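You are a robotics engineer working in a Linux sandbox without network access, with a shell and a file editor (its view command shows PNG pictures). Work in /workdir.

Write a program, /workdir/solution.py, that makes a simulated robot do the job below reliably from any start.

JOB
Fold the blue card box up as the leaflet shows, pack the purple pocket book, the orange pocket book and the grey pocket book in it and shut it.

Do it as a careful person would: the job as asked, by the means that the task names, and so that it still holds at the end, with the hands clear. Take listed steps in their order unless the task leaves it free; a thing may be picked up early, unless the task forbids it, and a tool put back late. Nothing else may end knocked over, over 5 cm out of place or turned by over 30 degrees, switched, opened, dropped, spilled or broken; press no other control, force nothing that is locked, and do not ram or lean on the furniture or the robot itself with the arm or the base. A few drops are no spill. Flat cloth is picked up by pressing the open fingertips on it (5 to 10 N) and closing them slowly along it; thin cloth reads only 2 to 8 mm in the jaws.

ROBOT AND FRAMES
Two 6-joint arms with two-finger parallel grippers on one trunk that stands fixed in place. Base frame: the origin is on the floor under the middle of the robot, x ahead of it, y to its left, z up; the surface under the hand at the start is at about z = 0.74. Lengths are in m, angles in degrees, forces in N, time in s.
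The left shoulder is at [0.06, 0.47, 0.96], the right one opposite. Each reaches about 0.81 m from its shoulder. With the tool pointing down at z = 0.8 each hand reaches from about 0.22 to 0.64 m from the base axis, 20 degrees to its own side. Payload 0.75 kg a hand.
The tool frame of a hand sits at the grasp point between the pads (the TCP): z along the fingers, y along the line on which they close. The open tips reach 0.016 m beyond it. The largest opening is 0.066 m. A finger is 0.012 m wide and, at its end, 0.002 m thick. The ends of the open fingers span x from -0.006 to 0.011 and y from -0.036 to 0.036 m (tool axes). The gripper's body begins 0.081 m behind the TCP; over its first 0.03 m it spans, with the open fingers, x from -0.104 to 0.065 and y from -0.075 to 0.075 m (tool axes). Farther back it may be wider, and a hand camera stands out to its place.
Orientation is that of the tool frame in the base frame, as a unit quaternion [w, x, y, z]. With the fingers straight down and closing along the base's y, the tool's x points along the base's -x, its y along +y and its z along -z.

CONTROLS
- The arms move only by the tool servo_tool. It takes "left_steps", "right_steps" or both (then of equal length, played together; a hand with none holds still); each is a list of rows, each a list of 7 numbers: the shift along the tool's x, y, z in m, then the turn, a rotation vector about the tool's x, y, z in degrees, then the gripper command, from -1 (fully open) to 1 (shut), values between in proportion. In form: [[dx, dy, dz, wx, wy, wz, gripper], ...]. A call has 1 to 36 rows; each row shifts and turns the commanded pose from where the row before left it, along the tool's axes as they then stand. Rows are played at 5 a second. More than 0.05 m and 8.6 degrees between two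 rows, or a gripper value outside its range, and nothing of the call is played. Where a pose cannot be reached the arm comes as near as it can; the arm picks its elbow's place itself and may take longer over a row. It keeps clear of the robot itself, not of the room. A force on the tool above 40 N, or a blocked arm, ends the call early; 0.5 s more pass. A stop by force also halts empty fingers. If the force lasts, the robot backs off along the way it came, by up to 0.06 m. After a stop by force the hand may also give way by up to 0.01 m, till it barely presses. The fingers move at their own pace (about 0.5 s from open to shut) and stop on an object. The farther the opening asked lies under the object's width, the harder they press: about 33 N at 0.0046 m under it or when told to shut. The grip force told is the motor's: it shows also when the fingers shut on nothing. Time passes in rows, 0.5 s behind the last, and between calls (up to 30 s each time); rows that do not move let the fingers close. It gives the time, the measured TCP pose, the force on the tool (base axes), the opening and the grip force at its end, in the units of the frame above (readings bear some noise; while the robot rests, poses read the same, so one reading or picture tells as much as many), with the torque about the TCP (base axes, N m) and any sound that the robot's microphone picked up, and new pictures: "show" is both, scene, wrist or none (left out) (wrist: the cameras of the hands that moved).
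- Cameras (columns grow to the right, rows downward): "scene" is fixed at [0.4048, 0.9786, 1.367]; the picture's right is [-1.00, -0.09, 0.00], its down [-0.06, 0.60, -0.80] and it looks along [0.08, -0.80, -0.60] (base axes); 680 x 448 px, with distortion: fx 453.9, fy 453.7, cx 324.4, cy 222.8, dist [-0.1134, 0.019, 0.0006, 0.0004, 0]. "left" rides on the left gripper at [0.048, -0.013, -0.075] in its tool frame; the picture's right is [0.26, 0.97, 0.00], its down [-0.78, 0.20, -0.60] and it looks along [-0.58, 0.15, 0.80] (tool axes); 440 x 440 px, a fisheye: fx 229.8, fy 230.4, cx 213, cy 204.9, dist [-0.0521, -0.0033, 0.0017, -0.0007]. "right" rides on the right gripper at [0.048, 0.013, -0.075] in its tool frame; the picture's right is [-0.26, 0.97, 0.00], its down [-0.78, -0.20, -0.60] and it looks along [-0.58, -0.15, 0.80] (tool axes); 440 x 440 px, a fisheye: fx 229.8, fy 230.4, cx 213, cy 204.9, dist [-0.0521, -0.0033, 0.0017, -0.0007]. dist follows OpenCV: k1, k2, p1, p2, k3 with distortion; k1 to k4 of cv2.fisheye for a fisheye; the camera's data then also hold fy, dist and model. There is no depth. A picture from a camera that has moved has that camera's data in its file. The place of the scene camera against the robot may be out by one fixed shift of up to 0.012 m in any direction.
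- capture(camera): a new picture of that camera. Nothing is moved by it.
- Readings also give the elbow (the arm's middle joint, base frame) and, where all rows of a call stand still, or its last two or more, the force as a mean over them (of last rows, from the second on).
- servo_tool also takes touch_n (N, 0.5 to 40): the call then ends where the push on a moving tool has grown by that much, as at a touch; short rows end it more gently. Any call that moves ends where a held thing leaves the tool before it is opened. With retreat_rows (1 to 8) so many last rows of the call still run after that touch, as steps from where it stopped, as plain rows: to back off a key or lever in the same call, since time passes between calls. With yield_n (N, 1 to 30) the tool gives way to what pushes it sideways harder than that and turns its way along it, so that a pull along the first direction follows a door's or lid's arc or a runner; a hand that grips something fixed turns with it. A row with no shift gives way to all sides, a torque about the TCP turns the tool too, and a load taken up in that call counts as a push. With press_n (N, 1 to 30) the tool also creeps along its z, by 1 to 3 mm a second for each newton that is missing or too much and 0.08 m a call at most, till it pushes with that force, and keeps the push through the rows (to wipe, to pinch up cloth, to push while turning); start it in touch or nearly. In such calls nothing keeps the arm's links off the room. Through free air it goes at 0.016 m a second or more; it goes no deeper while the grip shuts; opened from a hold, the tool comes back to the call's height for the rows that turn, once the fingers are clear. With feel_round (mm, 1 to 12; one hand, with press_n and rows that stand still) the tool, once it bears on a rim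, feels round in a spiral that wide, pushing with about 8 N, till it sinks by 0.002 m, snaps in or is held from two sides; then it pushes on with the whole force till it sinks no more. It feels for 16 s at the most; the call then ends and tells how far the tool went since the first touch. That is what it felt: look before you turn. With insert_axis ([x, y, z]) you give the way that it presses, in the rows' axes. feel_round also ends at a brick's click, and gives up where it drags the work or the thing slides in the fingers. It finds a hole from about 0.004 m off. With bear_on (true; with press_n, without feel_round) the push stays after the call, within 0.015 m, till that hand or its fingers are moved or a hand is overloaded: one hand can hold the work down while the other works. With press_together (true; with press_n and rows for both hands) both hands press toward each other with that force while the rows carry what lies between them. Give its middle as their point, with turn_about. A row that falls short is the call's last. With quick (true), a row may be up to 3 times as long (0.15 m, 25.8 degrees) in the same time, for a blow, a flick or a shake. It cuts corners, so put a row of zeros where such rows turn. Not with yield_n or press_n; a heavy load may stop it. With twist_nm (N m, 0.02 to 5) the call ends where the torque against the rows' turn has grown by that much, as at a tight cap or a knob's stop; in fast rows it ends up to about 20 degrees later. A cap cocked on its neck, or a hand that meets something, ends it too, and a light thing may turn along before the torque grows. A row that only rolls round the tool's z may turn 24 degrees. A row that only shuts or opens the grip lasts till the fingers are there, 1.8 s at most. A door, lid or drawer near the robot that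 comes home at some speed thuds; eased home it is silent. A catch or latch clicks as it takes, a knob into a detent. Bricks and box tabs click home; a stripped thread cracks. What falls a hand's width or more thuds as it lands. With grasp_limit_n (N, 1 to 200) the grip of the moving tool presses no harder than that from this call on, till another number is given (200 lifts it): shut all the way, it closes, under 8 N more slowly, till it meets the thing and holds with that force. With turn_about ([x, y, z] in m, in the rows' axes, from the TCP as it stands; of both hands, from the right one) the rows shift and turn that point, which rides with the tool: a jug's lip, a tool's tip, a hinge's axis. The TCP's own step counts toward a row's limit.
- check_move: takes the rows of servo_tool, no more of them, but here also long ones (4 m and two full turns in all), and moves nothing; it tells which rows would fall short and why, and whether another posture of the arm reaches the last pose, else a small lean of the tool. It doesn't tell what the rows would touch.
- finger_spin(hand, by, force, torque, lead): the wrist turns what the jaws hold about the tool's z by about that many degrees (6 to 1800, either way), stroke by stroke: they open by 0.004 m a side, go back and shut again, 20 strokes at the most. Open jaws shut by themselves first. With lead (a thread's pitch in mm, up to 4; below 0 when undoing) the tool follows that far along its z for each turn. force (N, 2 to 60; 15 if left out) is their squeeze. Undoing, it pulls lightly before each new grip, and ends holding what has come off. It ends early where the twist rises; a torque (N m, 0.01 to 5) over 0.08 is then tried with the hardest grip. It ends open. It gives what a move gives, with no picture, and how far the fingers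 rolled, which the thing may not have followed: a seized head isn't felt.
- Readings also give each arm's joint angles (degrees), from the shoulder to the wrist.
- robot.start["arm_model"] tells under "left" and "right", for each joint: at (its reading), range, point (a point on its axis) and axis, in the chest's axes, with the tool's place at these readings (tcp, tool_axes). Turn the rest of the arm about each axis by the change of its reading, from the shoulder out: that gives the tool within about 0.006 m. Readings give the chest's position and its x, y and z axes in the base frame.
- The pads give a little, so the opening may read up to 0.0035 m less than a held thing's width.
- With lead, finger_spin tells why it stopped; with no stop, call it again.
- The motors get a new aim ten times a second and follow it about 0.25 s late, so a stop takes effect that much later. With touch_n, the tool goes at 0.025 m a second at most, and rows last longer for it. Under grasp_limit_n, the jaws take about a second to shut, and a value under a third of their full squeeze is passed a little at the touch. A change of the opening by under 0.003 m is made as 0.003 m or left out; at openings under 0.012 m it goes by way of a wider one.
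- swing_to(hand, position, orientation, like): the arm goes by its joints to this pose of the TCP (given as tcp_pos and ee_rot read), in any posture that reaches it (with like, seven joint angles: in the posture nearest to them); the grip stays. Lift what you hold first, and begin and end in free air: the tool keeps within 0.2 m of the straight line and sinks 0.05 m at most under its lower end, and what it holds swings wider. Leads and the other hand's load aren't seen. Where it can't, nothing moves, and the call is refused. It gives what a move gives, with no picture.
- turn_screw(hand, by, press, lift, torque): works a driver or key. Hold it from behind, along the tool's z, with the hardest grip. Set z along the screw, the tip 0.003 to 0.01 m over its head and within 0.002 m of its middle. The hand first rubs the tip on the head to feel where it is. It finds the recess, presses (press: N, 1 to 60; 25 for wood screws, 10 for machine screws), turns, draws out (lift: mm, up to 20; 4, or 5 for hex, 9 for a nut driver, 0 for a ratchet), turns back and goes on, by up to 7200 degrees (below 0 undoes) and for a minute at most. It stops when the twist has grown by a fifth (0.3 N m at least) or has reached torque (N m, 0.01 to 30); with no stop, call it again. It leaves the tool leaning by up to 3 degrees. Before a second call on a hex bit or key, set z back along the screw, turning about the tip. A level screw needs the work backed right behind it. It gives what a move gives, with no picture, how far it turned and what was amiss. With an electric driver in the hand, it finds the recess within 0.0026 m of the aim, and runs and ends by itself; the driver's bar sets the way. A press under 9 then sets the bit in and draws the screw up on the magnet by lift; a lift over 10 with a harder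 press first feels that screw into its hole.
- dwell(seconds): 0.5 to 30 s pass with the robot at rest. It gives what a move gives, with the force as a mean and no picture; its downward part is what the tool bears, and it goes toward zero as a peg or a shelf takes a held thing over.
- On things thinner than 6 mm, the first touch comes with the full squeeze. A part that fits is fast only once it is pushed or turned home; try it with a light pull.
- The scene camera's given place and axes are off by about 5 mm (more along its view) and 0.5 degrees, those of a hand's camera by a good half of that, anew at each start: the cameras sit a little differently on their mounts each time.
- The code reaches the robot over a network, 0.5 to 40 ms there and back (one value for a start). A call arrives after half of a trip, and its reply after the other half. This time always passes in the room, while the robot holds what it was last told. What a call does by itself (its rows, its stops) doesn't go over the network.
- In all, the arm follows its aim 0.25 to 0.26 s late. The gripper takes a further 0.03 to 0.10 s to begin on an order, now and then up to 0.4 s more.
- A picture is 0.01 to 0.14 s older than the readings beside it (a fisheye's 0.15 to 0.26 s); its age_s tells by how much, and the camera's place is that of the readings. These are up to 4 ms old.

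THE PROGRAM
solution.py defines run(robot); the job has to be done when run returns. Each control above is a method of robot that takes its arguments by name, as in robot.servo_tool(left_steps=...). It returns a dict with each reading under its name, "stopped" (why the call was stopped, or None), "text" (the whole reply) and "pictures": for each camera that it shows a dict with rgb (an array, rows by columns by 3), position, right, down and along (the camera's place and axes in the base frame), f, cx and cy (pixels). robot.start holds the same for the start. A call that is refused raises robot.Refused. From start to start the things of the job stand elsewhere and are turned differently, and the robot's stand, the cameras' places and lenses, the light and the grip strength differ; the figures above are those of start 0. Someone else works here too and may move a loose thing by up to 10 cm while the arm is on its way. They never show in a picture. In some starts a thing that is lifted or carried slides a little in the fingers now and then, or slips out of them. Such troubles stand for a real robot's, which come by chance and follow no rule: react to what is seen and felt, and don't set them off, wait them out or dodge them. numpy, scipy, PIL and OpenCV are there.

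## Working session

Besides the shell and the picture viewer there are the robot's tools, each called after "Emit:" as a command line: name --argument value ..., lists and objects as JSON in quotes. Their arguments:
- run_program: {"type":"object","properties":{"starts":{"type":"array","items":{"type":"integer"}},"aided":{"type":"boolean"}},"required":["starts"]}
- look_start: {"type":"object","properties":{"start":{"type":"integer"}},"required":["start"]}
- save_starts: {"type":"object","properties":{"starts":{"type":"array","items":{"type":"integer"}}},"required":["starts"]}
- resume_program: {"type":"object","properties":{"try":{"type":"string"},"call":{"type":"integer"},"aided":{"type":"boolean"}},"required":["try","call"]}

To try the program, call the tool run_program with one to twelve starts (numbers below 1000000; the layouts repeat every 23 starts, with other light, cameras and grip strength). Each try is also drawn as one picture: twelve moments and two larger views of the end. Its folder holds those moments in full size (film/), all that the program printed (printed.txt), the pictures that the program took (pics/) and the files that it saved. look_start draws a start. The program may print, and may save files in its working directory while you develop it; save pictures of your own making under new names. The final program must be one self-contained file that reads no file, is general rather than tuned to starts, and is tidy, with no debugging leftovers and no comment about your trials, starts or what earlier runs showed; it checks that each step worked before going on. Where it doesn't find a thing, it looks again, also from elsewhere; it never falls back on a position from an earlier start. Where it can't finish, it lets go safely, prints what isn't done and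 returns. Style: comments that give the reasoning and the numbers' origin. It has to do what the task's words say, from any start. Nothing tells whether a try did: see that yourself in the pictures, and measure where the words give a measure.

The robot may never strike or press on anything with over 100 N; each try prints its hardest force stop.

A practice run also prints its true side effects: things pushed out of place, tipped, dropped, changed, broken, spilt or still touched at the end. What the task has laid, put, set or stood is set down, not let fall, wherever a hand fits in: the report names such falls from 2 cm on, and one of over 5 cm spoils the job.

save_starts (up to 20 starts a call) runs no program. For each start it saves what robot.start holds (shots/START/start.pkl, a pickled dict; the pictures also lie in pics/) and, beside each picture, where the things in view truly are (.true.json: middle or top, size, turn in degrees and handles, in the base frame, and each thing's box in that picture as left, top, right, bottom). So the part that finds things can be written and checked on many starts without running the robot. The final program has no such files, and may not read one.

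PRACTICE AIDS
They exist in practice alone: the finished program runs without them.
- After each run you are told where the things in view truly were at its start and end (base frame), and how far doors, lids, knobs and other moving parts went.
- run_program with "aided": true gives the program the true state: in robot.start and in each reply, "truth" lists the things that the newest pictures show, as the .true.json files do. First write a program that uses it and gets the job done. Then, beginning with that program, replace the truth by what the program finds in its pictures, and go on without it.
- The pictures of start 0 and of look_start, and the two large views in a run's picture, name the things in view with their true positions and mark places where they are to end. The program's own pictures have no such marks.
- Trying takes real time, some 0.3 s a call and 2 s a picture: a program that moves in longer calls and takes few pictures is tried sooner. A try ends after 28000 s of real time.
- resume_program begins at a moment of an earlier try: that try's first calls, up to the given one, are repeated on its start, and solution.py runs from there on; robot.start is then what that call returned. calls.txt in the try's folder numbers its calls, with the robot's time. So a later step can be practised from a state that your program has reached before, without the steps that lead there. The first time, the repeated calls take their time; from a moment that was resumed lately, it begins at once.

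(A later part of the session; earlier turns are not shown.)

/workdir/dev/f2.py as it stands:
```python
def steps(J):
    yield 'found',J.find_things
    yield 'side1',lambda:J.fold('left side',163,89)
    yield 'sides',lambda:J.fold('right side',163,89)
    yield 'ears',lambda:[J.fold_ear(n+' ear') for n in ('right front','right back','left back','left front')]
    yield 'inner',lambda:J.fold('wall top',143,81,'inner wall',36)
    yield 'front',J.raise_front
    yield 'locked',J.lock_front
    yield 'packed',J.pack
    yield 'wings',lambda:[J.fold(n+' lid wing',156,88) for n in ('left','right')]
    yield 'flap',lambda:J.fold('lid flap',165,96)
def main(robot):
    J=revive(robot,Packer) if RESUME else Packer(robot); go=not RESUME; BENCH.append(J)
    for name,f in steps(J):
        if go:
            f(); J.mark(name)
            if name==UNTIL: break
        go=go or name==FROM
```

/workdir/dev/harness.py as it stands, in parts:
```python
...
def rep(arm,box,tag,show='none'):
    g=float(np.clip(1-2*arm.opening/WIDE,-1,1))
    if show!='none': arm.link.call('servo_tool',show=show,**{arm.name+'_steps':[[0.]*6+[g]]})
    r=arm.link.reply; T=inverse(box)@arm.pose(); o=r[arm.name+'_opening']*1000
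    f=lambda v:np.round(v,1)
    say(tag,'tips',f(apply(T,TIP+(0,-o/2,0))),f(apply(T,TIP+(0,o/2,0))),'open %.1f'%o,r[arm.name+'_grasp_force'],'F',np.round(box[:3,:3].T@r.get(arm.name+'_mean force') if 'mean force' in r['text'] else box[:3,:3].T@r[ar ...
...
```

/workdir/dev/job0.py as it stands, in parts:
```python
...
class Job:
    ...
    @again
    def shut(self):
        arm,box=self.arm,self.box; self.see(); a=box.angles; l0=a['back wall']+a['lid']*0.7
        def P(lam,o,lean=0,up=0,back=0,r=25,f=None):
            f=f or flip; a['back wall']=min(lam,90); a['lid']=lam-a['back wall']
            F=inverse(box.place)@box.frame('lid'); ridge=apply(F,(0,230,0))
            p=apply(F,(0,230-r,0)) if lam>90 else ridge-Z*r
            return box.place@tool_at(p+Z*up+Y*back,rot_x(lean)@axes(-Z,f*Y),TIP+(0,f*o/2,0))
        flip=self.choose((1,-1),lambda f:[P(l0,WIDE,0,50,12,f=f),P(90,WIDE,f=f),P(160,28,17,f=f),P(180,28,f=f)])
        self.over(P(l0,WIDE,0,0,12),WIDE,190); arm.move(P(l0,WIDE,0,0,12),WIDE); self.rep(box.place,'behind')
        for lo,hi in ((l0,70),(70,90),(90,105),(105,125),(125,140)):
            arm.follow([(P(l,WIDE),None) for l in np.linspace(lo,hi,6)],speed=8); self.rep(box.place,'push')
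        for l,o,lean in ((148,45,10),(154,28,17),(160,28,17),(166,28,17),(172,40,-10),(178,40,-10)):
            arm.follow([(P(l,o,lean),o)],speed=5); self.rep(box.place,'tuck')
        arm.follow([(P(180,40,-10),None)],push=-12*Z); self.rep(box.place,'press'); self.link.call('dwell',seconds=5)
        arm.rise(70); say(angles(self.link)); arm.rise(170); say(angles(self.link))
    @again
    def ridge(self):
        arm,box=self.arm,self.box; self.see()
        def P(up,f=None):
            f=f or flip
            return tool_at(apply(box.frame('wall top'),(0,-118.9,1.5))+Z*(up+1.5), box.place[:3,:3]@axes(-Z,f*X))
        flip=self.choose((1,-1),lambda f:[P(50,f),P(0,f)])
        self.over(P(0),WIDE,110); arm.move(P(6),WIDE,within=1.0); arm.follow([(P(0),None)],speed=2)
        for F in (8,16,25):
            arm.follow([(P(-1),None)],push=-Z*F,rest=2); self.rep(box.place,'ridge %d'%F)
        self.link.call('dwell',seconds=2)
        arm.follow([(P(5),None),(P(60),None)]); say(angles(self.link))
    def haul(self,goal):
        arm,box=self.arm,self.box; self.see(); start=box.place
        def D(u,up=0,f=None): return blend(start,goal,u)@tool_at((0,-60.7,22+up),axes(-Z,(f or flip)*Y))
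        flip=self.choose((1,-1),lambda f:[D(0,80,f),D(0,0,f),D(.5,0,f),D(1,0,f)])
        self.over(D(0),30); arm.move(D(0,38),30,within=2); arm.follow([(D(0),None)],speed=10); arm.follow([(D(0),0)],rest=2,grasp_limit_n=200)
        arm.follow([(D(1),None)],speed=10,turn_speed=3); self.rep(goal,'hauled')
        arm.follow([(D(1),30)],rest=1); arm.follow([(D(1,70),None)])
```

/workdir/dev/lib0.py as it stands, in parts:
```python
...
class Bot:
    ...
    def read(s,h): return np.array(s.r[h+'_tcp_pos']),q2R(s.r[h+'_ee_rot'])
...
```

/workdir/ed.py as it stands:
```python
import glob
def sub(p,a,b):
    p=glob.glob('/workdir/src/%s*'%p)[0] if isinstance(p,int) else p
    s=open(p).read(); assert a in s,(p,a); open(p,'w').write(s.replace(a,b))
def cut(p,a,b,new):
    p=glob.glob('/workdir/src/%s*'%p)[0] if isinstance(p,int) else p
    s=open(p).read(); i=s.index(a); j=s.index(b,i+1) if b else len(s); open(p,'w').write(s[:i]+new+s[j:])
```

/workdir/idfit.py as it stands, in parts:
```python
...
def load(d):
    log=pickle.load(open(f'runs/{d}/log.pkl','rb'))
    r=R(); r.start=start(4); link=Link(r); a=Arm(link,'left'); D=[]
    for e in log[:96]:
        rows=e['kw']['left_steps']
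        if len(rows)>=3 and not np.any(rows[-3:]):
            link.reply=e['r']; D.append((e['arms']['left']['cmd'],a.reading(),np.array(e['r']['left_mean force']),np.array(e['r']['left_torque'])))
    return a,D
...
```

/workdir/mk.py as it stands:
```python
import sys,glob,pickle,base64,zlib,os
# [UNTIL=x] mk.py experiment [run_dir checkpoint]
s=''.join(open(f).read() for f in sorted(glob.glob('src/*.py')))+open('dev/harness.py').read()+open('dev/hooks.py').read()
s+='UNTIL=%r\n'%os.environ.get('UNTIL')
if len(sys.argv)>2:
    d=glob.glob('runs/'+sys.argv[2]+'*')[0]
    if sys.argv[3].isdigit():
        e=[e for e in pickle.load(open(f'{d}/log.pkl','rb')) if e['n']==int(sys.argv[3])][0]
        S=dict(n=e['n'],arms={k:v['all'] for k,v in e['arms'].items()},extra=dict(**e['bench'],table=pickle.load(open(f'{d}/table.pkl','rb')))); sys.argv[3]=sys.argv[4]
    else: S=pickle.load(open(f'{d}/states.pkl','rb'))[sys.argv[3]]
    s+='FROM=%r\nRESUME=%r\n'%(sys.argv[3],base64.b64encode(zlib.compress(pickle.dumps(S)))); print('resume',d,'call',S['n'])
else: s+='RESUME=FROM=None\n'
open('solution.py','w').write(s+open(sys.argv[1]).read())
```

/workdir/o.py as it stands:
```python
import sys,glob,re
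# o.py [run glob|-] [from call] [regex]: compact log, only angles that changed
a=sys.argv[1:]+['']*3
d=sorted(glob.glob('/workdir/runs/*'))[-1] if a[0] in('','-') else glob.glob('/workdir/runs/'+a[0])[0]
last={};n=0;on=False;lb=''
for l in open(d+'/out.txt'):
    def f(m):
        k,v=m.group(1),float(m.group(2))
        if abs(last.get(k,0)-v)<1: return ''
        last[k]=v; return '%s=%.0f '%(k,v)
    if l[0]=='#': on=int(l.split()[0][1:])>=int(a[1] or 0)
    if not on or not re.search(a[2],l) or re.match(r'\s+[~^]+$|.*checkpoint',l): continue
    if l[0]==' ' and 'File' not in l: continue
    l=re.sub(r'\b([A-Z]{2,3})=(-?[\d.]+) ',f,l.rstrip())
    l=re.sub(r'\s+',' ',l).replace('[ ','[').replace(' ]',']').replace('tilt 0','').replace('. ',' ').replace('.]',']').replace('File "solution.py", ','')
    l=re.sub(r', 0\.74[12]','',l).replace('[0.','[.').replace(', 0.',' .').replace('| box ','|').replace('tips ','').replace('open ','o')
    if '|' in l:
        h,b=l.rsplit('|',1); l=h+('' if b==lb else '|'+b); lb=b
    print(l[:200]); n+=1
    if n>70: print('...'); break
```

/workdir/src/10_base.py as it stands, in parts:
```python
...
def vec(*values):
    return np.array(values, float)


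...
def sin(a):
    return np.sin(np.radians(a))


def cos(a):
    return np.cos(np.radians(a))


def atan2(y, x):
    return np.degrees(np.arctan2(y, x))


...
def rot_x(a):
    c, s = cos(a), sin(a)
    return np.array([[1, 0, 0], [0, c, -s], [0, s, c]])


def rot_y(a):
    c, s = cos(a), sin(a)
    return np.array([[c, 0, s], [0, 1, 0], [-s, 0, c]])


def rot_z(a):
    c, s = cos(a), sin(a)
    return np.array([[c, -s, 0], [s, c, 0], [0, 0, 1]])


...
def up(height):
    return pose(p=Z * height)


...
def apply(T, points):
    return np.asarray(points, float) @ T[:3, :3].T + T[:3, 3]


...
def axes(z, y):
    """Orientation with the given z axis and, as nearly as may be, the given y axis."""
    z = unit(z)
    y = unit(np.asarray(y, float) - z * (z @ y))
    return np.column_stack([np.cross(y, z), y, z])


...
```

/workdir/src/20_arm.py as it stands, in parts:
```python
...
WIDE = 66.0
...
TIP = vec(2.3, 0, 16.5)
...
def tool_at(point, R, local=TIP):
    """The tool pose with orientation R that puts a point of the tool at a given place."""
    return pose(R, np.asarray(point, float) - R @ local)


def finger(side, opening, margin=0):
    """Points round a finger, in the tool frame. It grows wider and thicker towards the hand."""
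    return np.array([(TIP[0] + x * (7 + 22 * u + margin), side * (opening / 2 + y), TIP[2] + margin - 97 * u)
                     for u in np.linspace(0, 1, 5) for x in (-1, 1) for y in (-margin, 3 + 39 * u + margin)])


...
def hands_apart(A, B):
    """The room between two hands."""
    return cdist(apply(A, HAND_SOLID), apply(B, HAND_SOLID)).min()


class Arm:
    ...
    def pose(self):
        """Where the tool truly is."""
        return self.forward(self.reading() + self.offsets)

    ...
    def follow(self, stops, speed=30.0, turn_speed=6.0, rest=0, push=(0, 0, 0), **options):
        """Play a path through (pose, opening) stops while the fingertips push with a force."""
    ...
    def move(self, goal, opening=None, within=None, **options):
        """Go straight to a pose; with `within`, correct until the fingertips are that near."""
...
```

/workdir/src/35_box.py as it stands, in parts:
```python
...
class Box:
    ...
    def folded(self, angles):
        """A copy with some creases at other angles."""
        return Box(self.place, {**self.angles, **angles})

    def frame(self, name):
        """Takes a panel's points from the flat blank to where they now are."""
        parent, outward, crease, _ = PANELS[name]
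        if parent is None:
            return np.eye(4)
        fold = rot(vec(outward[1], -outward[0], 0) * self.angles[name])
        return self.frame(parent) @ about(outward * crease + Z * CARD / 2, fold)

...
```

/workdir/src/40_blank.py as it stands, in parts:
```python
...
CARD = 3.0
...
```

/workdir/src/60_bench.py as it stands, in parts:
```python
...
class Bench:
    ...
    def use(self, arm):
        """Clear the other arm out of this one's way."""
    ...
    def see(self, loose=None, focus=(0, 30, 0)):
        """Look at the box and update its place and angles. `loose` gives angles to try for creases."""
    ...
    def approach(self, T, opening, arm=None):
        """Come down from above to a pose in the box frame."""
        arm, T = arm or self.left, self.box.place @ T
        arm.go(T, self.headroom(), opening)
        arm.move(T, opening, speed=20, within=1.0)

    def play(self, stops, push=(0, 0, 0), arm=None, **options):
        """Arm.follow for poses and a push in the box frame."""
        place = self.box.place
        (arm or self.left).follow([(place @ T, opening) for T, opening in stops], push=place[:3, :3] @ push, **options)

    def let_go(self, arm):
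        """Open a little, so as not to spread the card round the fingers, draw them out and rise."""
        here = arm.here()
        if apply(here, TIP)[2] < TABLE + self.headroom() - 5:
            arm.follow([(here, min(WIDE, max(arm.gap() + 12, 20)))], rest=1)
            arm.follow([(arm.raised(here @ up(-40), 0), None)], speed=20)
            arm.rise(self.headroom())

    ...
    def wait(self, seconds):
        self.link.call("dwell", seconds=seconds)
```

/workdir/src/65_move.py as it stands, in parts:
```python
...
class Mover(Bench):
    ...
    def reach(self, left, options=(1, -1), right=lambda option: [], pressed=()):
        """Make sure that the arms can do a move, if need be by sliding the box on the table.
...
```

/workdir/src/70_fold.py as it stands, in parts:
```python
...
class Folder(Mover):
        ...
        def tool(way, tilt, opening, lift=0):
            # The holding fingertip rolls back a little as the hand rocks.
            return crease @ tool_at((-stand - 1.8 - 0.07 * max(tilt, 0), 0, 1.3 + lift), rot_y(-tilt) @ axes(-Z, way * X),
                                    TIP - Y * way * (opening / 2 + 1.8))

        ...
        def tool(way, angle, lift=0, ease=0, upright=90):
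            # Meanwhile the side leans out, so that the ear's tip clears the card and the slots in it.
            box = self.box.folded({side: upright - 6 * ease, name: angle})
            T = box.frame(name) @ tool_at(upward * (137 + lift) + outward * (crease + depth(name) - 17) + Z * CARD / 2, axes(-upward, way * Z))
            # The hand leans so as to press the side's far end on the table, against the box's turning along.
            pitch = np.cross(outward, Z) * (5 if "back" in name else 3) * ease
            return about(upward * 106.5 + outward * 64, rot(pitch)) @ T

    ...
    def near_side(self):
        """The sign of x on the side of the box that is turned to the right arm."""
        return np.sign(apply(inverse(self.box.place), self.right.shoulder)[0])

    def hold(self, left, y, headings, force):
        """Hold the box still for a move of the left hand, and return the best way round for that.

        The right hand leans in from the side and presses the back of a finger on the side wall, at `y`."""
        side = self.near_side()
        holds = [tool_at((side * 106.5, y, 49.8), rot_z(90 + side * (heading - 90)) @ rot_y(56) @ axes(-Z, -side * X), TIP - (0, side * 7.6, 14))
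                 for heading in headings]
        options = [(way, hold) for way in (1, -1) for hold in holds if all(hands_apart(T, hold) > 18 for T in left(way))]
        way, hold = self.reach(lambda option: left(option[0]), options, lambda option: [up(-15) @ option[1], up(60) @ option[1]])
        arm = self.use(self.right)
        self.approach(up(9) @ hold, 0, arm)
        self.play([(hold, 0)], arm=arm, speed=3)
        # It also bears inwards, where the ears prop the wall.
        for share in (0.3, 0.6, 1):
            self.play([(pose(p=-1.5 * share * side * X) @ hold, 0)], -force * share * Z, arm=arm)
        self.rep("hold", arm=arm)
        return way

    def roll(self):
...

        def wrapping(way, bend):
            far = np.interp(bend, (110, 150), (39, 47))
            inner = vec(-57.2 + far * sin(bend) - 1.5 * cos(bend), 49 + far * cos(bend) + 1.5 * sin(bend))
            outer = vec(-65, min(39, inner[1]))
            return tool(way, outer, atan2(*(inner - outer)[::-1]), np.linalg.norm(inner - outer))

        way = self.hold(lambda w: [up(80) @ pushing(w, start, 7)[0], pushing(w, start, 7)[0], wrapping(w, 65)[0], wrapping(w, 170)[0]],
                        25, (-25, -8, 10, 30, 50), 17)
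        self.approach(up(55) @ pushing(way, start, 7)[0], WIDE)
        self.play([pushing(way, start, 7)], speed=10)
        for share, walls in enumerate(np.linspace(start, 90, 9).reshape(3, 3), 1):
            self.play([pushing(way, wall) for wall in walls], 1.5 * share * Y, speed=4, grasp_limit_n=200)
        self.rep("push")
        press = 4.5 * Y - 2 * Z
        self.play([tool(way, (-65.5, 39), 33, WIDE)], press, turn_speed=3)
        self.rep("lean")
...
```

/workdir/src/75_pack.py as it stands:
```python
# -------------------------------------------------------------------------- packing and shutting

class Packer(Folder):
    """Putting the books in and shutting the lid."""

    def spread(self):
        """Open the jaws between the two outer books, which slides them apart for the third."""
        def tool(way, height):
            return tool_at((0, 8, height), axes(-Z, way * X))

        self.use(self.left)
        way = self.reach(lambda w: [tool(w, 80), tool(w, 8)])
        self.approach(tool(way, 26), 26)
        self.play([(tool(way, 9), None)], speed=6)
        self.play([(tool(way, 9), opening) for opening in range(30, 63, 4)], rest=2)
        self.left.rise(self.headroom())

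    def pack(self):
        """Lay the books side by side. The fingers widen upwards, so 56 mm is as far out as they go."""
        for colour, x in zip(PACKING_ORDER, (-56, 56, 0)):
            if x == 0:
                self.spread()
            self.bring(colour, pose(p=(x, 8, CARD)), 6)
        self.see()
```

```bash
cd /workdir && python3 - <<'EOF'
from ed import *
sub(70,"def hold(self, left, y, headings, force):","def hold(self, left, ways, y, headings):")
sub(70,"for way in (1, -1) for hold in holds if all","for way in ways for hold in holds if all")
sub(70,"-force * share * Z","-17 * share * Z")
sub(70,"25, (-25, -8, 10, 30, 50), 17","(1, -1), 25, (-25, -8, 10, 30, 50)")
s=open('src/75_pack.py').read().rstrip()+'''

    def shut(self):
        """Lift the lid by a wing, then push it up, over and home with one finger."""
        arm, side = self.left, self.near_side()
        wing = "right lid wing" if side > 0 else "left lid wing"

        def lifting(way, angle, lift=0):
            point = apply(self.box.folded({"back wall": angle, "lid": 0, wing: 92}).frame(wing), (side * 126, 172, CARD / 2))
            return tool_at(point + lift * Z, rot_x(0.3 * angle) @ rot_y(-2 * side) @ axes(-Z, way * X))

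        def pushing(way, angle, back=0):
            wall = min(0.88 * angle, 90)
            ridge = apply(self.box.folded({"back wall": wall, "lid": angle - wall}).frame("lid"), (0, 231, 0))
            below = -18 * vec(0, cos(max(angle, 90)), sin(max(angle, 90)))
            return tool_at(ridge + below + back * Y, axes(-Z, way * Y), TIP + Y * way * 28)

        first, way = self.hold(lambda w: [lifting(w[0], 0, 70), lifting(w[0], 0), lifting(w[0], 62),
                                          up(60) @ pushing(w[1], 35, 12), *(pushing(w[1], angle) for angle in (90, 130, 180))],
                               [(a, b) for a in (1, -1) for b in (1, -1)], -20, (-50, -30, -10, 10))
        self.approach(lifting(first, 0, 26), 28)
        self.play([(lifting(first, 0), None)], speed=8)
        self.play([(lifting(first, 0), 0)], rest=6, grasp_limit_n=14)
        self.rep("grip")
        for angles in np.linspace(0, 62, 15).reshape(3, 5):
            self.play([(lifting(first, angle), None) for angle in angles], speed=6)
            self.rep("lift")
        self.wait(4)
        self.play([(lifting(first, angle), None) for angle in np.linspace(62, 32, 6)], speed=12)
        self.let_go(arm)
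        self.box.angles["back wall"] = 32
        self.rep("left")
        self.approach(pushing(way, 35, 12), 56)
        self.rep("behind")
        for angles in np.linspace(35, 130, 24).reshape(4, 6):
            self.play([(pushing(way, angle), None) for angle in angles], speed=7)
            self.rep("push")
        here = self.right.here()
        self.right.follow([(up(5) @ here, None), (up(5) @ here @ up(-70), None)], speed=10)
        self.rep("free")
        for angle, back in ((140, 0), (150, 1), (157, 5), (161, 5), (165, 5), (170, 3), (175, 0), (179, -1)):
            self.play([(pushing(way, angle, back), None)], speed=4)
            self.rep("tuck %d" % angle)
        for force in (6, 12, 18):
            self.play([(pushing(way, 180, -1), None)], -force * Z, rest=3)
            self.rep("press")
        self.wait(5)
        for lift in (4, 10, 30):
            self.play([(up(lift) @ pushing(way, 180), None)], speed=3)
            self.rep("up")
        self.box.angles.update({"back wall": 90, "lid": 90})
        self.see({"lid": np.arange(30, 91, 3)}, (0, 0, 0))


'''
open('src/75_pack.py','w').write(s)
sub('dev/f2.py',"def main","    yield 'shut',J.shut\ndef main")
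EOF
python3 mk.py dev/f2.py 073 flap
```

```text
resume runs/073_start2 call 746
```

Emit:
resume_program --try "073_start2" --call 746 --aided true

```text
start 2: the program ran to its end; ended at 1445 s after 60 calls; force stops 0; side effects: none; picture: runs/074_start2/film.png
truly, at the start (base frame, m): blue card box middle [0.442, 0.254, 0.741], turned -82.0 degrees; purple pocket book middle [0.52, 0.003, 0.748], turned 72.0 degrees; blue card box inside top [0.443, 0.254, 0.743], turned -82.0 degrees; orange pocket book middle [0.408, -0.166, 0.748], turned 148.0 degrees; grey pocket book middle [0.356, 0.0, 0.748], turned -76.0 degrees; letter i block middle [0.285, -0.087, 0.752], turned -82.0 degrees; blue card box right front ear middle [0.371, 0.112, 0.741], turned to -0.0 degrees (shut 90.0, open 0.0); blue card box right side middle [0.46, 0.125, 0.741], turned to 0.0 degrees (shut 90.0, open 0.0); blue card box wall top middle [0.327, 0.238, 0.741], turned to -0.0 degrees (shut 90.0, open 0.0); blue card box front wall middle [0.354, 0.242, 0.741], turned to -0.0 degrees (shut 90.0, open 0.0); blue card box inner wall middle [0.301, 0.234, 0.741], turned to -0.0 degrees (shut 90.0, open 0.0); blue card box left front ear middle [0.335, 0.371, 0.741], turned to -0.0 degrees (shut 90.0, open 0.0); letter r block middle [0.523, -0.24, 0.752], turned -90.0 degrees; blue card box right back ear middle [0.547, 0.137, 0.741], turned to 0.0 degrees (shut 90.0, open 0.0); blue card box left side middle [0.424, 0.384, 0.741], turned to 0.0 degrees (shut 90.0, open 0.0); blue card box back wall middle [0.529, 0.266, 0.741], turned to -0.0 degrees (shut 90.0, open 0.0)
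truly, at the end (base frame, m): blue card box middle [0.314, 0.233, 0.741], turned -80.0 degrees; purple pocket book middle [0.316, 0.303, 0.751], turned -84.0 degrees; blue card box inside top [0.316, 0.233, 0.743], turned -80.0 degrees; orange pocket book middle [0.334, 0.174, 0.751], turned 97.0 degrees; grey pocket book middle [0.323, 0.238, 0.751], turned 97.0 degrees; blue card box lid flap middle [0.359, 0.24, 0.885], turned to 99.0 degrees (shut 90.0, open 0.0); blue card box lid middle [0.392, 0.246, 0.836], turned to 54.1 degrees (shut 90.0, open 0.0); blue card box left lid wing middle [0.357, 0.343, 0.834], turned to 91.9 degrees (shut 90.0, open 0.0); blue card box right lid wing middle [0.392, 0.142, 0.834], turned to 89.8 degrees (shut 90.0, open 0.0); blue card box wall top middle [0.254, 0.222, 0.789], turned to 91.5 degrees (shut 90.0, open 0.0); blue card box inner wall middle [0.258, 0.223, 0.766], turned to 87.7 degrees (shut 90.0, open 0.0); blue card box front wall middle [0.251, 0.222, 0.766], turned to 89.4 degrees (shut 90.0, open 0.0); blue card box back wall middle [0.392, 0.246, 0.76], turned to 50.9 degrees (shut 90.0, open 0.0); blue card box left side middle [0.296, 0.337, 0.766], turned to 90.6 degrees (shut 90.0, open 0.0); blue card box right side middle [0.332, 0.128, 0.766], turned to 91.4 degrees (shut 90.0, open 0.0); letter i block middle [0.285, -0.087, 0.752], turned -82.0 degrees
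truly, parts that move: blue card box right front ear turns from 90 (shut) to 0 (open) degrees: -0 at the start, -0 to -0 on the way, -0 at the end; blue card box right side turns from 90 (shut) to 0 (open) degrees: 0 at the start, 0 to 91.8 on the way, 91.4 at the end; blue card box wall top turns from 90 (shut) to 0 (open) degrees: -0 at the start, -0 to 91.5 on the way, 91.5 at the end; blue card box front wall turns from 90 (shut) to 0 (open) degrees: -0 at the start, -0 to 90 on the way, 89.4 at the end; blue card box inner wall turns from 90 (shut) to 0 (open) degrees: -0 at the start, -0 to 109.6 on the way, 87.7 at the end; blue card box left front ear turns from 90 (shut) to 0 (open) degrees: -0 at the start, -0 to 89.6 on the way, 89.6 at the end; blue card box right back ear turns from 90 (shut) to 0 (open) degrees: 0 at the start, 0 to 90 on the way, 88.4 at the end; blue card box left side turns from 90 (shut) to 0 (open) degrees: 0 at the start, 0 to 90.8 on the way, 90.6 at the end
EXC
```

```bash
cd /workdir && python3 o.py
```

```text
#758 hold [89.9 -20.8 47.8] [89.9 -20.8 47.8] o0.0 0.0 F [3 -2 17] LS=91 RS=92 LFE=90 LBE=89 RBE=88 FW=89 WT=91 IW=88 RW=92 |[.325 .234] -85 
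#763 grip [101.8 171.3 23.1] [99.6 171.3 23] o2.2 15.3 F [-1 -1 1] FL=99 |[.324 .235] -85 
#764 lift [100.6 159.5 52] [98.4 159.5 51.9] o2.2 15.5 F [10 9 -7] BW=15 LID=1 |[.324 .235] -84 
#765 lift [99.4 132.9 83.5] [97.2 133 83.4] o2.2 15.3 F [9 8 -8] BW=37 |[.323 .235] -84 
#766 lift [98.6 96.2 103.7] [96.4 96.2 103.6] o2.2 15.2 F [8 7 -7] RBE=89 BW=59 RW=93 |[.322 .236] -83 
#770 left [109.9 138.2 119.2] [89.5 138.2 118.4] o20.4 0.1 F [-0 1 -4] BW=26 RW=91 |[.323 .235] -84 
#773 behind [-0 160.2 75.3] [-0.1 216.4 75.2] o56.2 0.0 F [-0 1 3] LW=92 
#774 push [-3.1 112.8 120] [-3.5 169.4 120.7] o56.6 1.3 F [5 8 0] BW=47 LID=5 
#775 push [-2.7 47.7 147.1] [-2.9 104.1 147.2] o56.4 0.5 F [4 7 -0] BW=70 LID=8 
#776 push [-2.5 -14.5 148.7] [-2.6 41.9 149] o56.4 0.5 F [5 5 0] LBE=90 RBE=90 BW=90 LID=11 
#777 push [-1.8 -52.5 129.6] [-1.9 3.9 130.2] o56.4 0.7 F [4 5 2] LID=36 
#778 free [-1 -52.5 130.7] [-1.3 3.9 131.5] o56.4 0.5 F [3 5 1] LID=31 |[.314 .232] -80 
#779 tuck 140 [-0.9 -65.7 117.3] [-0.8 -9.3 118] o56.4 0.2 F [0 2 4] LID=42 
#780 tuck 150 [-0.4 -76.2 102.2] [-0.3 -20 103] o56.2 0.5 F [2 2 5] LID=54 
#781 tuck 157 [-0.3 -78.7 92.5] [-0.3 -22.5 92.8] o56.2 0.1 F [1 1 5] LID=60 
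#782 tuck 161 [-0.2 -81 86.2] [-0.1 -24.8 86.6] o56.2 0.0 F [1 0 4] LID=64 
#783 tuck 165 [.2 -83.4 79.2] [.3 -27.2 79.6] o56.2 0.2 F [1 1 5] LID=69 
#784 tuck 170 [-0.2 -86.2 71.1] [-0 -29.9 71.6] o56.4 0.4 F [2 2 3] LID=75 
#785 tuck 175 [-1 -89.8 62.3] [-1.1 -33.4 62.8] o56.4 0.8 F [2 3 4] LID=81 
#786 tuck 179 [-1.1 -91.2 54.7] [-1.4 -34.8 55.2] o56.4 0.8 F [1 3 4] LID=86 
#787 press [-2.4 -93.1 51.2] [-2.6 -36.7 51.4] o56.4 0.6 F [2 2 4] LID=89 
#788 press [-4.7 -94.7 48.4] [-4.8 -38.3 48.4] o56.4 0.4 F [1 1 3] LID=91 |[.314 .233] -80 
#789 press [-7.6 -97 46.2] [-7.6 -40.8 46] o56.2 0.0 F [2 1 3] LID=92 
#791 up [.7 -91.3 56.2] [.6 -35.1 56.7] o56.2 0.1 F [-1 -1 -3] BW=87 LID=89 
#792 up [1 -90.5 62.6] [1 -34.3 63.1] o56.2 0.2 F [-1 0 -4] LID=85 
#793 up [.5 -89.7 82.8] [.4 -33.5 83.5] o56.2 0.2 F [-1 1 -4] BW=85 LID=75 
#800 see 0.67 0 err [-1.3 5.4] -2.3 lbe+2 iw+2 bw+39 lid+36 LBE=89 RBE=88 BW=51 LID=54 
#800 see 0.77 0 err [-8.5 38.1] -88.3 lbe+2 iw+2 bw+39 lid+36 
#803 see 0.69 0 err [.5 35.7] -0.3 lbe+2 iw+2 bw+39 lid+36 
#803 see 0.69 0 err [.5 35.7] -0.3 lbe+2 iw+2 bw+39 lid+36 
#806 see 0.72 0 err [.2 25.5] -2.3 lbe+2 iw+2 bw+39 lid+36 
#806 see 0.72 0 err [.2 25.5] -2.3 lbe+2 iw+2 bw+39 lid+36 
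#806 Traceback (most recent call last):
 line 1748, in run
 line 1819, in main
 line 1711, in shut
 line 1137, in see
<run_path>.Failed: the box does not look as it should
```

```bash
cd /workdir && ls v | head -50; python3 - <<'EOF'
import json
for t in json.load(open('shots/2/pics/000_scene.true.json'))['things']:
    if any(k in t['name'] for k in ('leaf','lid','inside')): print(t)
EOF
```

```text
70_holder.py
a.png
b.png
mock.txt
{'name': 'blue card box inside', 'top': [0.443, 0.254, 0.743], 'size': [0.186, 0.091], 'yaw': -82.0}
```

```bash
cd /workdir && ls runs | head -12 | tr '\n' ' '; ls runs/001*/pics | head; ls *.png 2>/dev/null; grep -l -i leaflet dev/*.py
```

```text
003_start0 004_start0 004_start13 004_start2 005_start3 006_start0 007_start4 008_start4 009_start4 010_start4 011_start4 012_start4 ls: cannot access 'runs/001*/pics': No such file or directory
```

```bash
cd /workdir && python3 - <<'EOF'
from ed import *
cut(75,"        def pushing(way, angle","        self.box.angles.update({\"back wall\": 90",'''        def tool(way, rear, lean=0, opening=WIDE):
            return tool_at(rear, rot_x(lean) @ axes(-Z, way * Y), TIP + Y * way * opening / 2), opening

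        def pushing(way, angle, back=0):
            wall = min(0.89 * angle, 90)
            ridge = apply(self.box.folded({"back wall": wall, "lid": angle - wall}).frame("lid"), (0, 230, 0))
            return tool(way, ridge - 27 * vec(0, cos(max(angle, 90)), sin(max(angle, 90))) + back * Y)

        def tucking(way, angle, flap, wider=0):
            box = self.box.folded({"back wall": 90, "lid": angle - 90, "lid flap": flap})
            rear, front = apply(box.frame("lid"), (0, 230 - 27, 0)), apply(box.frame("lid flap"), (0, 230 + 24, 0))
            return tool(way, rear, atan2(*(rear - front)[:0:-1]), min(WIDE, np.linalg.norm(rear - front) + wider))

        first, way = self.hold(lambda w: [lifting(w[0], 0, 70), lifting(w[0], 0), lifting(w[0], 70), up(60) @ pushing(w[1], 32, 12)[0],
                                          pushing(w[1], 90)[0], tucking(w[1], 140, 42)[0], tucking(w[1], 166, 103)[0]],
                               [(a, b) for a in (1, -1) for b in (1, -1)], -28, (-50, -30, -10, 10))
        self.approach(lifting(first, 0, 26), 28)
        self.play([(lifting(first, 0), None)], speed=8)
        self.play([(lifting(first, 0), 0)], rest=6, grasp_limit_n=14)
        self.play([(lifting(first, angle), None) for angle in np.linspace(0, 70, 15)], speed=6)
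        self.rep("lift")
        self.wait(4)
        self.play([(lifting(first, angle), None) for angle in np.linspace(70, 36, 6)], speed=12)
        self.box.angles["back wall"] = 32
        self.let_go(arm)
        self.approach(pushing(way, 32, 12)[0], WIDE)
        self.rep("behind")
        for angles in np.linspace(32, 138, 24).reshape(2, 12):
            self.play([pushing(way, angle) for angle in angles], speed=7, grasp_limit_n=200)
            self.rep("push")
        self.play([tucking(way, 138, 42, 20)], turn_speed=3)
        self.play([(tucking(way, 138, 42, wider)[0], tucking(way, 138, 42, wider + 3)[1]) for wider in range(16, -1, -4)])
        self.rep("over")
        for flap in (55, 65, 75, 85, 95, 103):
            self.play([tucking(way, 138, flap)], turn_speed=3)
            self.rep("tuck %d" % flap)
        here = self.right.here()
        self.right.follow([(up(6) @ here, None), (up(6) @ here @ up(-70), None)], speed=10)
        self.rep("free")
        for angle in (147, 155, 160, 163, 166):
            self.play([tucking(way, angle, 103)], speed=4)
            self.rep("down %d" % angle)
        self.play([tucking(way, 166, 103, wider) for wider in (4, 8, 12)])
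        self.rep("open")
        self.play([(pushing(way, 166)[0] @ pose(p=Y * way * 11), 44)], turn_speed=3)
        self.rep("upright")
        for angle in (172, 177, 180):
            self.play([(pushing(way, angle)[0] @ pose(p=Y * way * 11), 44)], -3 * Z, speed=3)
            self.rep("home")
        self.wait(5)
        for lift in (4, 10, 30):
            self.play([(up(lift) @ pushing(way, 180)[0] @ pose(p=Y * way * 11), None)], speed=3)
            self.rep("up")
''')
sub(75,"(0, 0, 0))\n","(0, 0, 0))\n        for _ in range(3):\n            self.wait(20)\n            self.rep('later')\n")
sub('dev/f2.py',"165,96","100,52")
EOF
python3 mk.py dev/f2.py 073 712 wings
```

```text
resume runs/073_start2 call 712
```

Emit:
resume_program --try "073_start2" --call 712 --aided true

```text
start 2: the program ran to its end; ended at 1442 s after 98 calls; force stops 0; side effects: none; picture: runs/075_start2/film.png
truly, at the start (base frame, m): blue card box middle [0.442, 0.254, 0.741], turned -82.0 degrees; purple pocket book middle [0.52, 0.003, 0.748], turned 72.0 degrees; blue card box inside top [0.443, 0.254, 0.743], turned -82.0 degrees; orange pocket book middle [0.408, -0.166, 0.748], turned 148.0 degrees; grey pocket book middle [0.356, 0.0, 0.748], turned -76.0 degrees; letter i block middle [0.285, -0.087, 0.752], turned -82.0 degrees; blue card box right front ear middle [0.371, 0.112, 0.741], turned to -0.0 degrees (shut 90.0, open 0.0); blue card box right side middle [0.46, 0.125, 0.741], turned to 0.0 degrees (shut 90.0, open 0.0); blue card box wall top middle [0.327, 0.238, 0.741], turned to -0.0 degrees (shut 90.0, open 0.0); blue card box front wall middle [0.354, 0.242, 0.741], turned to -0.0 degrees (shut 90.0, open 0.0); blue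 card box inner wall middle [0.301, 0.234, 0.741], turned to -0.0 degrees (shut 90.0, open 0.0); blue card box left front ear middle [0.335, 0.371, 0.741], turned to -0.0 degrees (shut 90.0, open 0.0); letter r block middle [0.523, -0.24, 0.752], turned -90.0 degrees; blue card box right back ear middle [0.547, 0.137, 0.741], turned to 0.0 degrees (shut 90.0, open 0.0); blue card box left side middle [0.424, 0.384, 0.741], turned to 0.0 degrees (shut 90.0, open 0.0); blue card box back wall middle [0.529, 0.266, 0.741], turned to -0.0 degrees (shut 90.0, open 0.0)
truly, at the end (base frame, m): blue card box middle [0.367, 0.233, 0.741], turned -85.0 degrees; purple pocket book middle [0.371, 0.303, 0.751], turned -88.0 degrees; blue card box inside top [0.369, 0.233, 0.743], turned -85.0 degrees; orange pocket book middle [0.379, 0.173, 0.751], turned 93.0 degrees; grey pocket book middle [0.373, 0.238, 0.751], turned 93.0 degrees; blue card box lid flap middle [0.422, 0.238, 0.908], turned to 26.9 degrees (shut 90.0, open 0.0); blue card box lid middle [0.448, 0.241, 0.836], turned to 52.8 degrees (shut 90.0, open 0.0); blue card box left lid wing middle [0.421, 0.341, 0.835], turned to 89.8 degrees (shut 90.0, open 0.0); blue card box right lid wing middle [0.44, 0.138, 0.835], turned to 89.9 degrees (shut 90.0, open 0.0); blue card box wall top middle [0.306, 0.228, 0.789], turned to 92.0 degrees (shut 90.0, open 0.0); blue card box inner wall middle [0.31, 0.228, 0.766], turned to 87.1 degrees (shut 90.0, open 0.0); blue card box front wall middle [0.303, 0.227, 0.766], turned to 89.4 degrees (shut 90.0, open 0.0); blue card box left side middle [0.357, 0.339, 0.766], turned to 90.6 degrees (shut 90.0, open 0.0); blue card box right side middle [0.377, 0.128, 0.766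], turned to 91.3 degrees (shut 90.0, open 0.0); blue card box left back ear middle [0.421, 0.318, 0.765], turned to 88.7 degrees (shut 90.0, open 0.0); blue card box back wall middle [0.446, 0.241, 0.76], turned to 50.2 degrees (shut 90.0, open 0.0)
truly, parts that move: blue card box right front ear turns from 90 (shut) to 0 (open) degrees: -0 at the start, -0 to -0 on the way, -0 at the end; blue card box right side turns from 90 (shut) to 0 (open) degrees: 0 at the start, 0 to 91.8 on the way, 91.3 at the end; blue card box wall top turns from 90 (shut) to 0 (open) degrees: -0 at the start, -0 to 92 on the way, 92 at the end; blue card box front wall turns from 90 (shut) to 0 (open) degrees: -0 at the start, -0 to 90 on the way, 89.4 at the end; blue card box inner wall turns from 90 (shut) to 0 (open) degrees: -0 at the start, -0 to 109.6 on the way, 87.1 at the end; blue card box left front ear turns from 90 (shut) to 0 (open) degrees: -0 at the start, -0 to 89.6 on the way, 89.6 at the end; blue card box right back ear turns from 90 (shut) to 0 (open) degrees: 0 at the start, 0 to 90 on the way, 88.3 at the end; blue card box left side turns from 90 (shut) to 0 (open) degrees: 0 at the start, 0 to 90.8 on the way, 90.6 at the end
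EXC
```

```bash
cd /workdir && python3 o.py
```

```text
#722 lid flap top 29 d=29 o=55.2/60.1 O=36.8 [-30.5 2.1 2.1] [.9 2.6 19.4] o35.8 0.0 F [12 -5 14] LS=91 RS=90 LBE=89 RBE=88 WT=91 IW=88 FL=96 LW=92 RW=92 |[.327 .236] -85 
#730 see 0.96 148 err [.2 2] 0.3 lbe+2 iw+2 fl-3 FL=55 |[.326 .236] -85 
#730 slide [358.47 235.93] -85
#742 see 0.97 175 err [.1 2.4] 0.2 lbe+2 wt-2 iw+3 FW=89 |[.356 .235] -85 
#752 hold [94.5 -14.8 48.8] [94.5 -14.8 48.8] o0.0 5.5 F [1 1 16] RS=91 |[.356 .234] -85 
#761 lift [101.8 81.4 107.3] [99.6 81.5 107.3] o2.2 15.6 F [8 8 -7] RBE=89 BW=67 LID=-1 |[.355 .235] -85 
#772 behind [.9 153.2 58.1] [1 219 58.2] o65.8 0.1 F [1 2 0] BW=31 
#773 push [-2.1 31.6 139.4] [-2 97.6 140] o66.0 0.7 F [5 6 -1] BW=72 LID=8 
#774 push [-1 -63.6 115.2] [-0.7 2.3 116.3] o66.0 0.4 F [4 6 2] RBE=90 BW=90 LID=42 
#776 over [-1.5 -49.4 130.9] [-1.6 -1.2 111.3] o52.0 0.1 F [-4 -4 3] LID=46 
#777 tuck 55 [-0.7 -45.8 126.9] [-0.5 -0.8 114.1] o46.8 0.3 F [4 5 -0] FL=59 
#778 tuck 65 [-0.5 -45.2 123] [-0.2 -1.9 114.3] o44.2 0.5 F [4 4 1] FL=66 
#779 tuck 75 [-0.5 -43.9 119.3] [-0.1 -2.8 114.3] o41.4 0.7 F [4 4 0] LID=47 FL=73 
#780 tuck 85 [-0.6 -42.4 115.8] [-0.1 -1 114.2] o41.4 0.9 F [4 4 0] BW=86 LID=52 FL=75 
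#781 tuck 95 [-0.5 -38.8 113.3] [-0.2 -2.3 114.7] o36.6 0.6 F [3 2 2] BW=81 LID=58 FL=77 
#782 tuck 103 [-0.4 -35.8 110.5] [-0.3 -2.2 113.8] o33.8 0.6 F [3 2 2] BW=79 LID=60 FL=82 
#783 free [.9 -35.2 111.8] [1 -1.6 115.4] o33.8 0.7 F [1 1 1] BW=80 LID=59 FL=78 |[.358 .234] -85 
#784 down 147 [1 -44 94.8] [1.2 -11.1 103.7] o34.0 1.4 F [4 2 0] BW=83 LID=64 FL=82 LW=90 RW=90 
#785 down 155 [2 -48.6 78.7] [2.1 -17.3 91.9] o34.0 1.7 F [0 -1 4] BW=84 LID=71 FL=78 |[.362 .233] -85 
#786 down 160 [2.4 -50.3 68.9] [2.6 -20.6 84.7] o33.6 0.3 F [1 -0 2] LID=75 FL=76 |[.363 .233] -85 
#787 down 163 [2.4 -50.8 63.2] [2.6 -22 80.5] o33.6 0.7 F [-0 -0 2] BW=86 LID=77 FL=75 |[.364 .233] -84 
#788 down 166 [4.3 -50 61.5] [4.4 -22.3 80.6] o33.6 0.0 F [-2 -4 16] |[.366 .233] -84 
#789 o[1.5 -59.9 50.5] [1.8 -22.1 76.4] o45.8 0.2 F [0 -0 3] LID=79 FL=66 |[.367 .233] -85 
#790 upright [-0.7 -66.9 73.6] [-0.4 -23.9 74] o43.0 0.6 F [-5 -4 2] BW=88 FL=56 
#791 home [0 -69.3 64.7] [.1 -26.5 64.9] o42.8 0.0 F [0 1 4] BW=90 LID=82 
#792 home [.4 -69.4 58.3] [.3 -26.6 58.6] o42.8 0.1 F [-1 -0 8] LID=86 FL=36 
#793 home [.3 -68.2 54.3] [.2 -25 54.7] o43.2 0.7 F [-1 1 11] BW=87 LID=90 FL=14 
#795 up [-0 -69.6 55.8] [.1 -26.6 56] o43.0 0.2 F [-0 1 -3] BW=89 LID=88 FL=22 
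#796 up [-0.4 -70 61.7] [-0.3 -27 61.9] o43.0 0.3 F [0 1 -3] LID=85 FL=25 
#797 up [-0.8 -70.2 81] [-0.7 -27.2 81.1] o43.0 0.3 F [1 1 -3] BW=86 LID=78 
#804 see 0.74 0 err [.5 16.6] -0.3 lbe+2 wt-2 iw+3 bw+40 lid+34 fl+26 RBE=88 BW=50 LID=53 FL=27 
#804 see 0.91 47 err [-1.7 101] 0.5 lbe+2 wt-2 iw+3 bw+40 lid+38 fl+26 
#807 see 0.68 0 err [-8.5 21.5] 3.6 wt-2 iw+3 bw+40 lid+28 fl+26 
#807 see 0.76 0 err [-11.2 59.4] -0.4 wt-2 iw+3 bw+40 lid+31 fl+26 
#810 see 0.75 0 err [-4.3 26.8] -0.3 lbe+2 wt-2 iw+3 bw+40 lid+19 fl+26 
#810 see 0.75 0 err [-2 26.6] -0.3 lbe+2 wt-2 iw+3 bw+40 lid+19 fl+26 
#810 Traceback (most recent call last):
 line 1765, in run
 line 1836, in main
 line 1725, in shut
 line 1137, in see
<run_path>.Failed: the box does not look as it should
```

```bash
cd /workdir && python3 - <<'EOF'
from ed import *
cut(70,"    def hold(self","        arm = self.use(self.right)",'''    def leaning_in(self, x, y, z, heading, local):
        """A pose of the right hand, leaning in low from its side of the box, with a point of it at (x, y, z).

        Its jaws lie one above the other. With a heading over 0 it comes more from the back."""
        side = self.near_side()
        return tool_at((side * x, y, z), rot_z(90 + side * (heading - 90)) @ rot_y(56) @ axes(-Z, -side * X), TIP + local * (1, side, 1))

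    def hold(self, left, ways, y, headings, later=()):
        """Hold the box still for a move of the left hand, and return the best way round for that.

        The right hand presses the back of a finger on the side wall, at `y`. It also has to reach the poses `later`."""
        side = self.near_side()
        holds = [self.leaning_in(106.5, y, 49.8, heading, vec(0, -7.6, -14)) for heading in headings]
        options = [(way, hold) for way in ways for hold in holds if all(hands_apart(T, hold) > 18 for T in left(way))]
        way, hold = self.reach(lambda option: left(option[0]), options, lambda option: [up(-15) @ option[1], up(60) @ option[1], *later])
''')
sub(75,"        first, way = self.hold(","""        def backing(off, out=0):
            return self.leaning_in(25, 66 + off, 41, 22, vec(6.5, 0, 0)) @ up(-out)

        first, way = self.hold(""")
sub(75,"-28, (-50, -30, -10, 10))","-28, (-50, -30, -10, 10), [backing(15, 110), backing(15), backing(-8)])")
sub(75,"return tool_at(rear, rot_x","return tool_at(rear + 25 * side * X, rot_x")
sub(75,"np.linspace(32, 138, 24)","np.linspace(32, 140, 24)")
cut(75,"        self.play([tucking(way, 138, 42, 20)]","        self.play([tucking(way, 166, 103, wider)",'''        self.play([tucking(way, 140, 42, 20)], turn_speed=3)
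        self.play([(tucking(way, 140, 42, wider)[0], tucking(way, 140, 42, wider + 3)[1]) for wider in range(16, -1, -4)])
        self.play([tucking(way, 140, flap) for flap in (55, 68)], turn_speed=3)
        self.rep("over")
        here = self.right.here()
        self.right.follow([(up(6) @ here, None), (up(6) @ here @ up(-60), None)], speed=10)
        self.play([(backing(15, 110), 0)], arm=self.right)
        self.right.move(self.box.place @ backing(8), speed=15, within=1.0)
        self.rep("free")
        self.play([(backing(0), 0)], -4 * Y, arm=self.right, speed=2)
        self.rep("backed", arm=self.right)
        for angle, flap in ((144, 80), (148, 90), (152, 100), (156, 106), (160, 106), (163, 106), (166, 103)):
            self.play([tucking(way, angle, flap)], 3 * Y, speed=4, turn_speed=3)
            self.rep("down %d" % angle)
''')
sub(75,"        self.wait(5)\n        for lift in (4","        self.wait(5)\n        self.play([(backing(12), 0), (backing(15, 110), 0)], arm=self.right, speed=10)\n        self.rep('alone')\n        for lift in (4")
EOF
python3 mk.py dev/f2.py 075 flap
```

```text
resume runs/075_start2 call 730
```

Emit:
resume_program --try "075_start2" --call 730 --aided true

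```text
start 2: the program ran to its end; ended at 1302 s after 0 calls; force stops 0; side effects: none; picture: runs/076_start2/film.png
truly, at the start (base frame, m): blue card box middle [0.442, 0.254, 0.741], turned -82.0 degrees; purple pocket book middle [0.52, 0.003, 0.748], turned 72.0 degrees; blue card box inside top [0.443, 0.254, 0.743], turned -82.0 degrees; orange pocket book middle [0.408, -0.166, 0.748], turned 148.0 degrees; grey pocket book middle [0.356, 0.0, 0.748], turned -76.0 degrees; letter i block middle [0.285, -0.087, 0.752], turned -82.0 degrees; blue card box right front ear middle [0.371, 0.112, 0.741], turned to -0.0 degrees (shut 90.0, open 0.0); blue card box right side middle [0.46, 0.125, 0.741], turned to 0.0 degrees (shut 90.0, open 0.0); blue card box wall top middle [0.327, 0.238, 0.741], turned to -0.0 degrees (shut 90.0, open 0.0); blue card box front wall middle [0.354, 0.242, 0.741], turned to -0.0 degrees (shut 90.0, open 0.0); blue card box inner wall middle [0.301, 0.234, 0.741], turned to -0.0 degrees (shut 90.0, open 0.0); blue card box left front ear middle [0.335, 0.371, 0.741], turned to -0.0 degrees (shut 90.0, open 0.0); letter r block middle [0.523, -0.24, 0.752], turned -90.0 degrees; blue card box right back ear middle [0.547, 0.137, 0.741], turned to 0.0 degrees (shut 90.0, open 0.0); blue card box left side middle [0.424, 0.384, 0.741], turned to 0.0 degrees (shut 90.0, open 0.0); blue card box back wall middle [0.529, 0.266, 0.741], turned to -0.0 degrees (shut 90.0, open 0.0)
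truly, at the end (base frame, m): blue card box middle [0.326, 0.236, 0.741], turned -85.0 degrees; purple pocket book middle [0.334, 0.305, 0.751], turned -88.0 degrees; blue card box inside top [0.328, 0.236, 0.743], turned -85.0 degrees; orange pocket book middle [0.34, 0.176, 0.751], turned 92.0 degrees; grey pocket book middle [0.335, 0.241, 0.751], turned 92.0 degrees; blue card box lid flap middle [0.567, 0.256, 0.758], turned to 55.3 degrees (shut 90.0, open 0.0); blue card box lid middle [0.497, 0.25, 0.742], turned to -0.0 degrees (shut 90.0, open 0.0); blue card box right lid wing middle [0.508, 0.149, 0.759], turned to 91.8 degrees (shut 90.0, open 0.0); blue card box left lid wing middle [0.492, 0.351, 0.759], turned to 92.0 degrees (shut 90.0, open 0.0); blue card box back wall middle [0.414, 0.243, 0.741], turned to 0.0 degrees (shut 90.0, open 0.0); blue card box right back ear middle [0.395, 0.162, 0.765], turned to 87.5 degrees (shut 90.0, open 0.0); blue card box left back ear middle [0.381, 0.32, 0.765], turned to 88.9 degrees (shut 90.0, open 0.0); blue card box right side middle [0.335, 0.13, 0.766], turned to 90.3 degrees (shut 90.0, open 0.0); blue card box left side middle [0.318, 0.342, 0.766], turned to 90.6 degrees (shut 90.0, open 0.0); blue card box wall top middle [0.266, 0.231, 0.789], turned to 91.4 degrees (shut 90.0, open 0.0); blue card box inner wall middle [0.269, 0.231, 0.766], turned to 87.7 degrees (shut 90.0, open 0.0)
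truly, parts that move: blue card box right front ear turns from 90 (shut) to 0 (open) degrees: -0 at the start, -0 to -0 on the way, -0 at the end; blue card box right side turns from 90 (shut) to 0 (open) degrees: 0 at the start, 0 to 90.3 on the way, 90.3 at the end; blue card box wall top turns from 90 (shut) to 0 (open) degrees: -0 at the start, -0 to 91.4 on the way, 91.4 at the end; blue card box front wall turns from 90 (shut) to 0 (open) degrees: -0 at the start, -0 to -0 on the way, -0 at the end; blue card box inner wall turns from 90 (shut) to 0 (open) degrees: -0 at the start, -0 to 87.7 on the way, 87.7 at the end; blue card box left front ear turns from 90 (shut) to 0 (open) degrees: -0 at the start, -0 to -0 on the way, -0 at the end; blue card box right back ear turns from 90 (shut) to 0 (open) degrees: 0 at the start, 0 to 87.5 on the way, 87.5 at the end; blue card box left side turns from 90 (shut) to 0 (open) degrees: 0 at the start, 0 to 90.6 on the way, 90.6 at the end
EXC
```

```bash
cd /workdir && python3 o.py
```

```text
#730 Traceback (most recent call last):
 line 1778, in run
 line 1849, in main
 line 1693, in shut
 line 1520, in hold
 line 1296, in reach
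<run_path>.Failed: the box cannot be brought within reach
```

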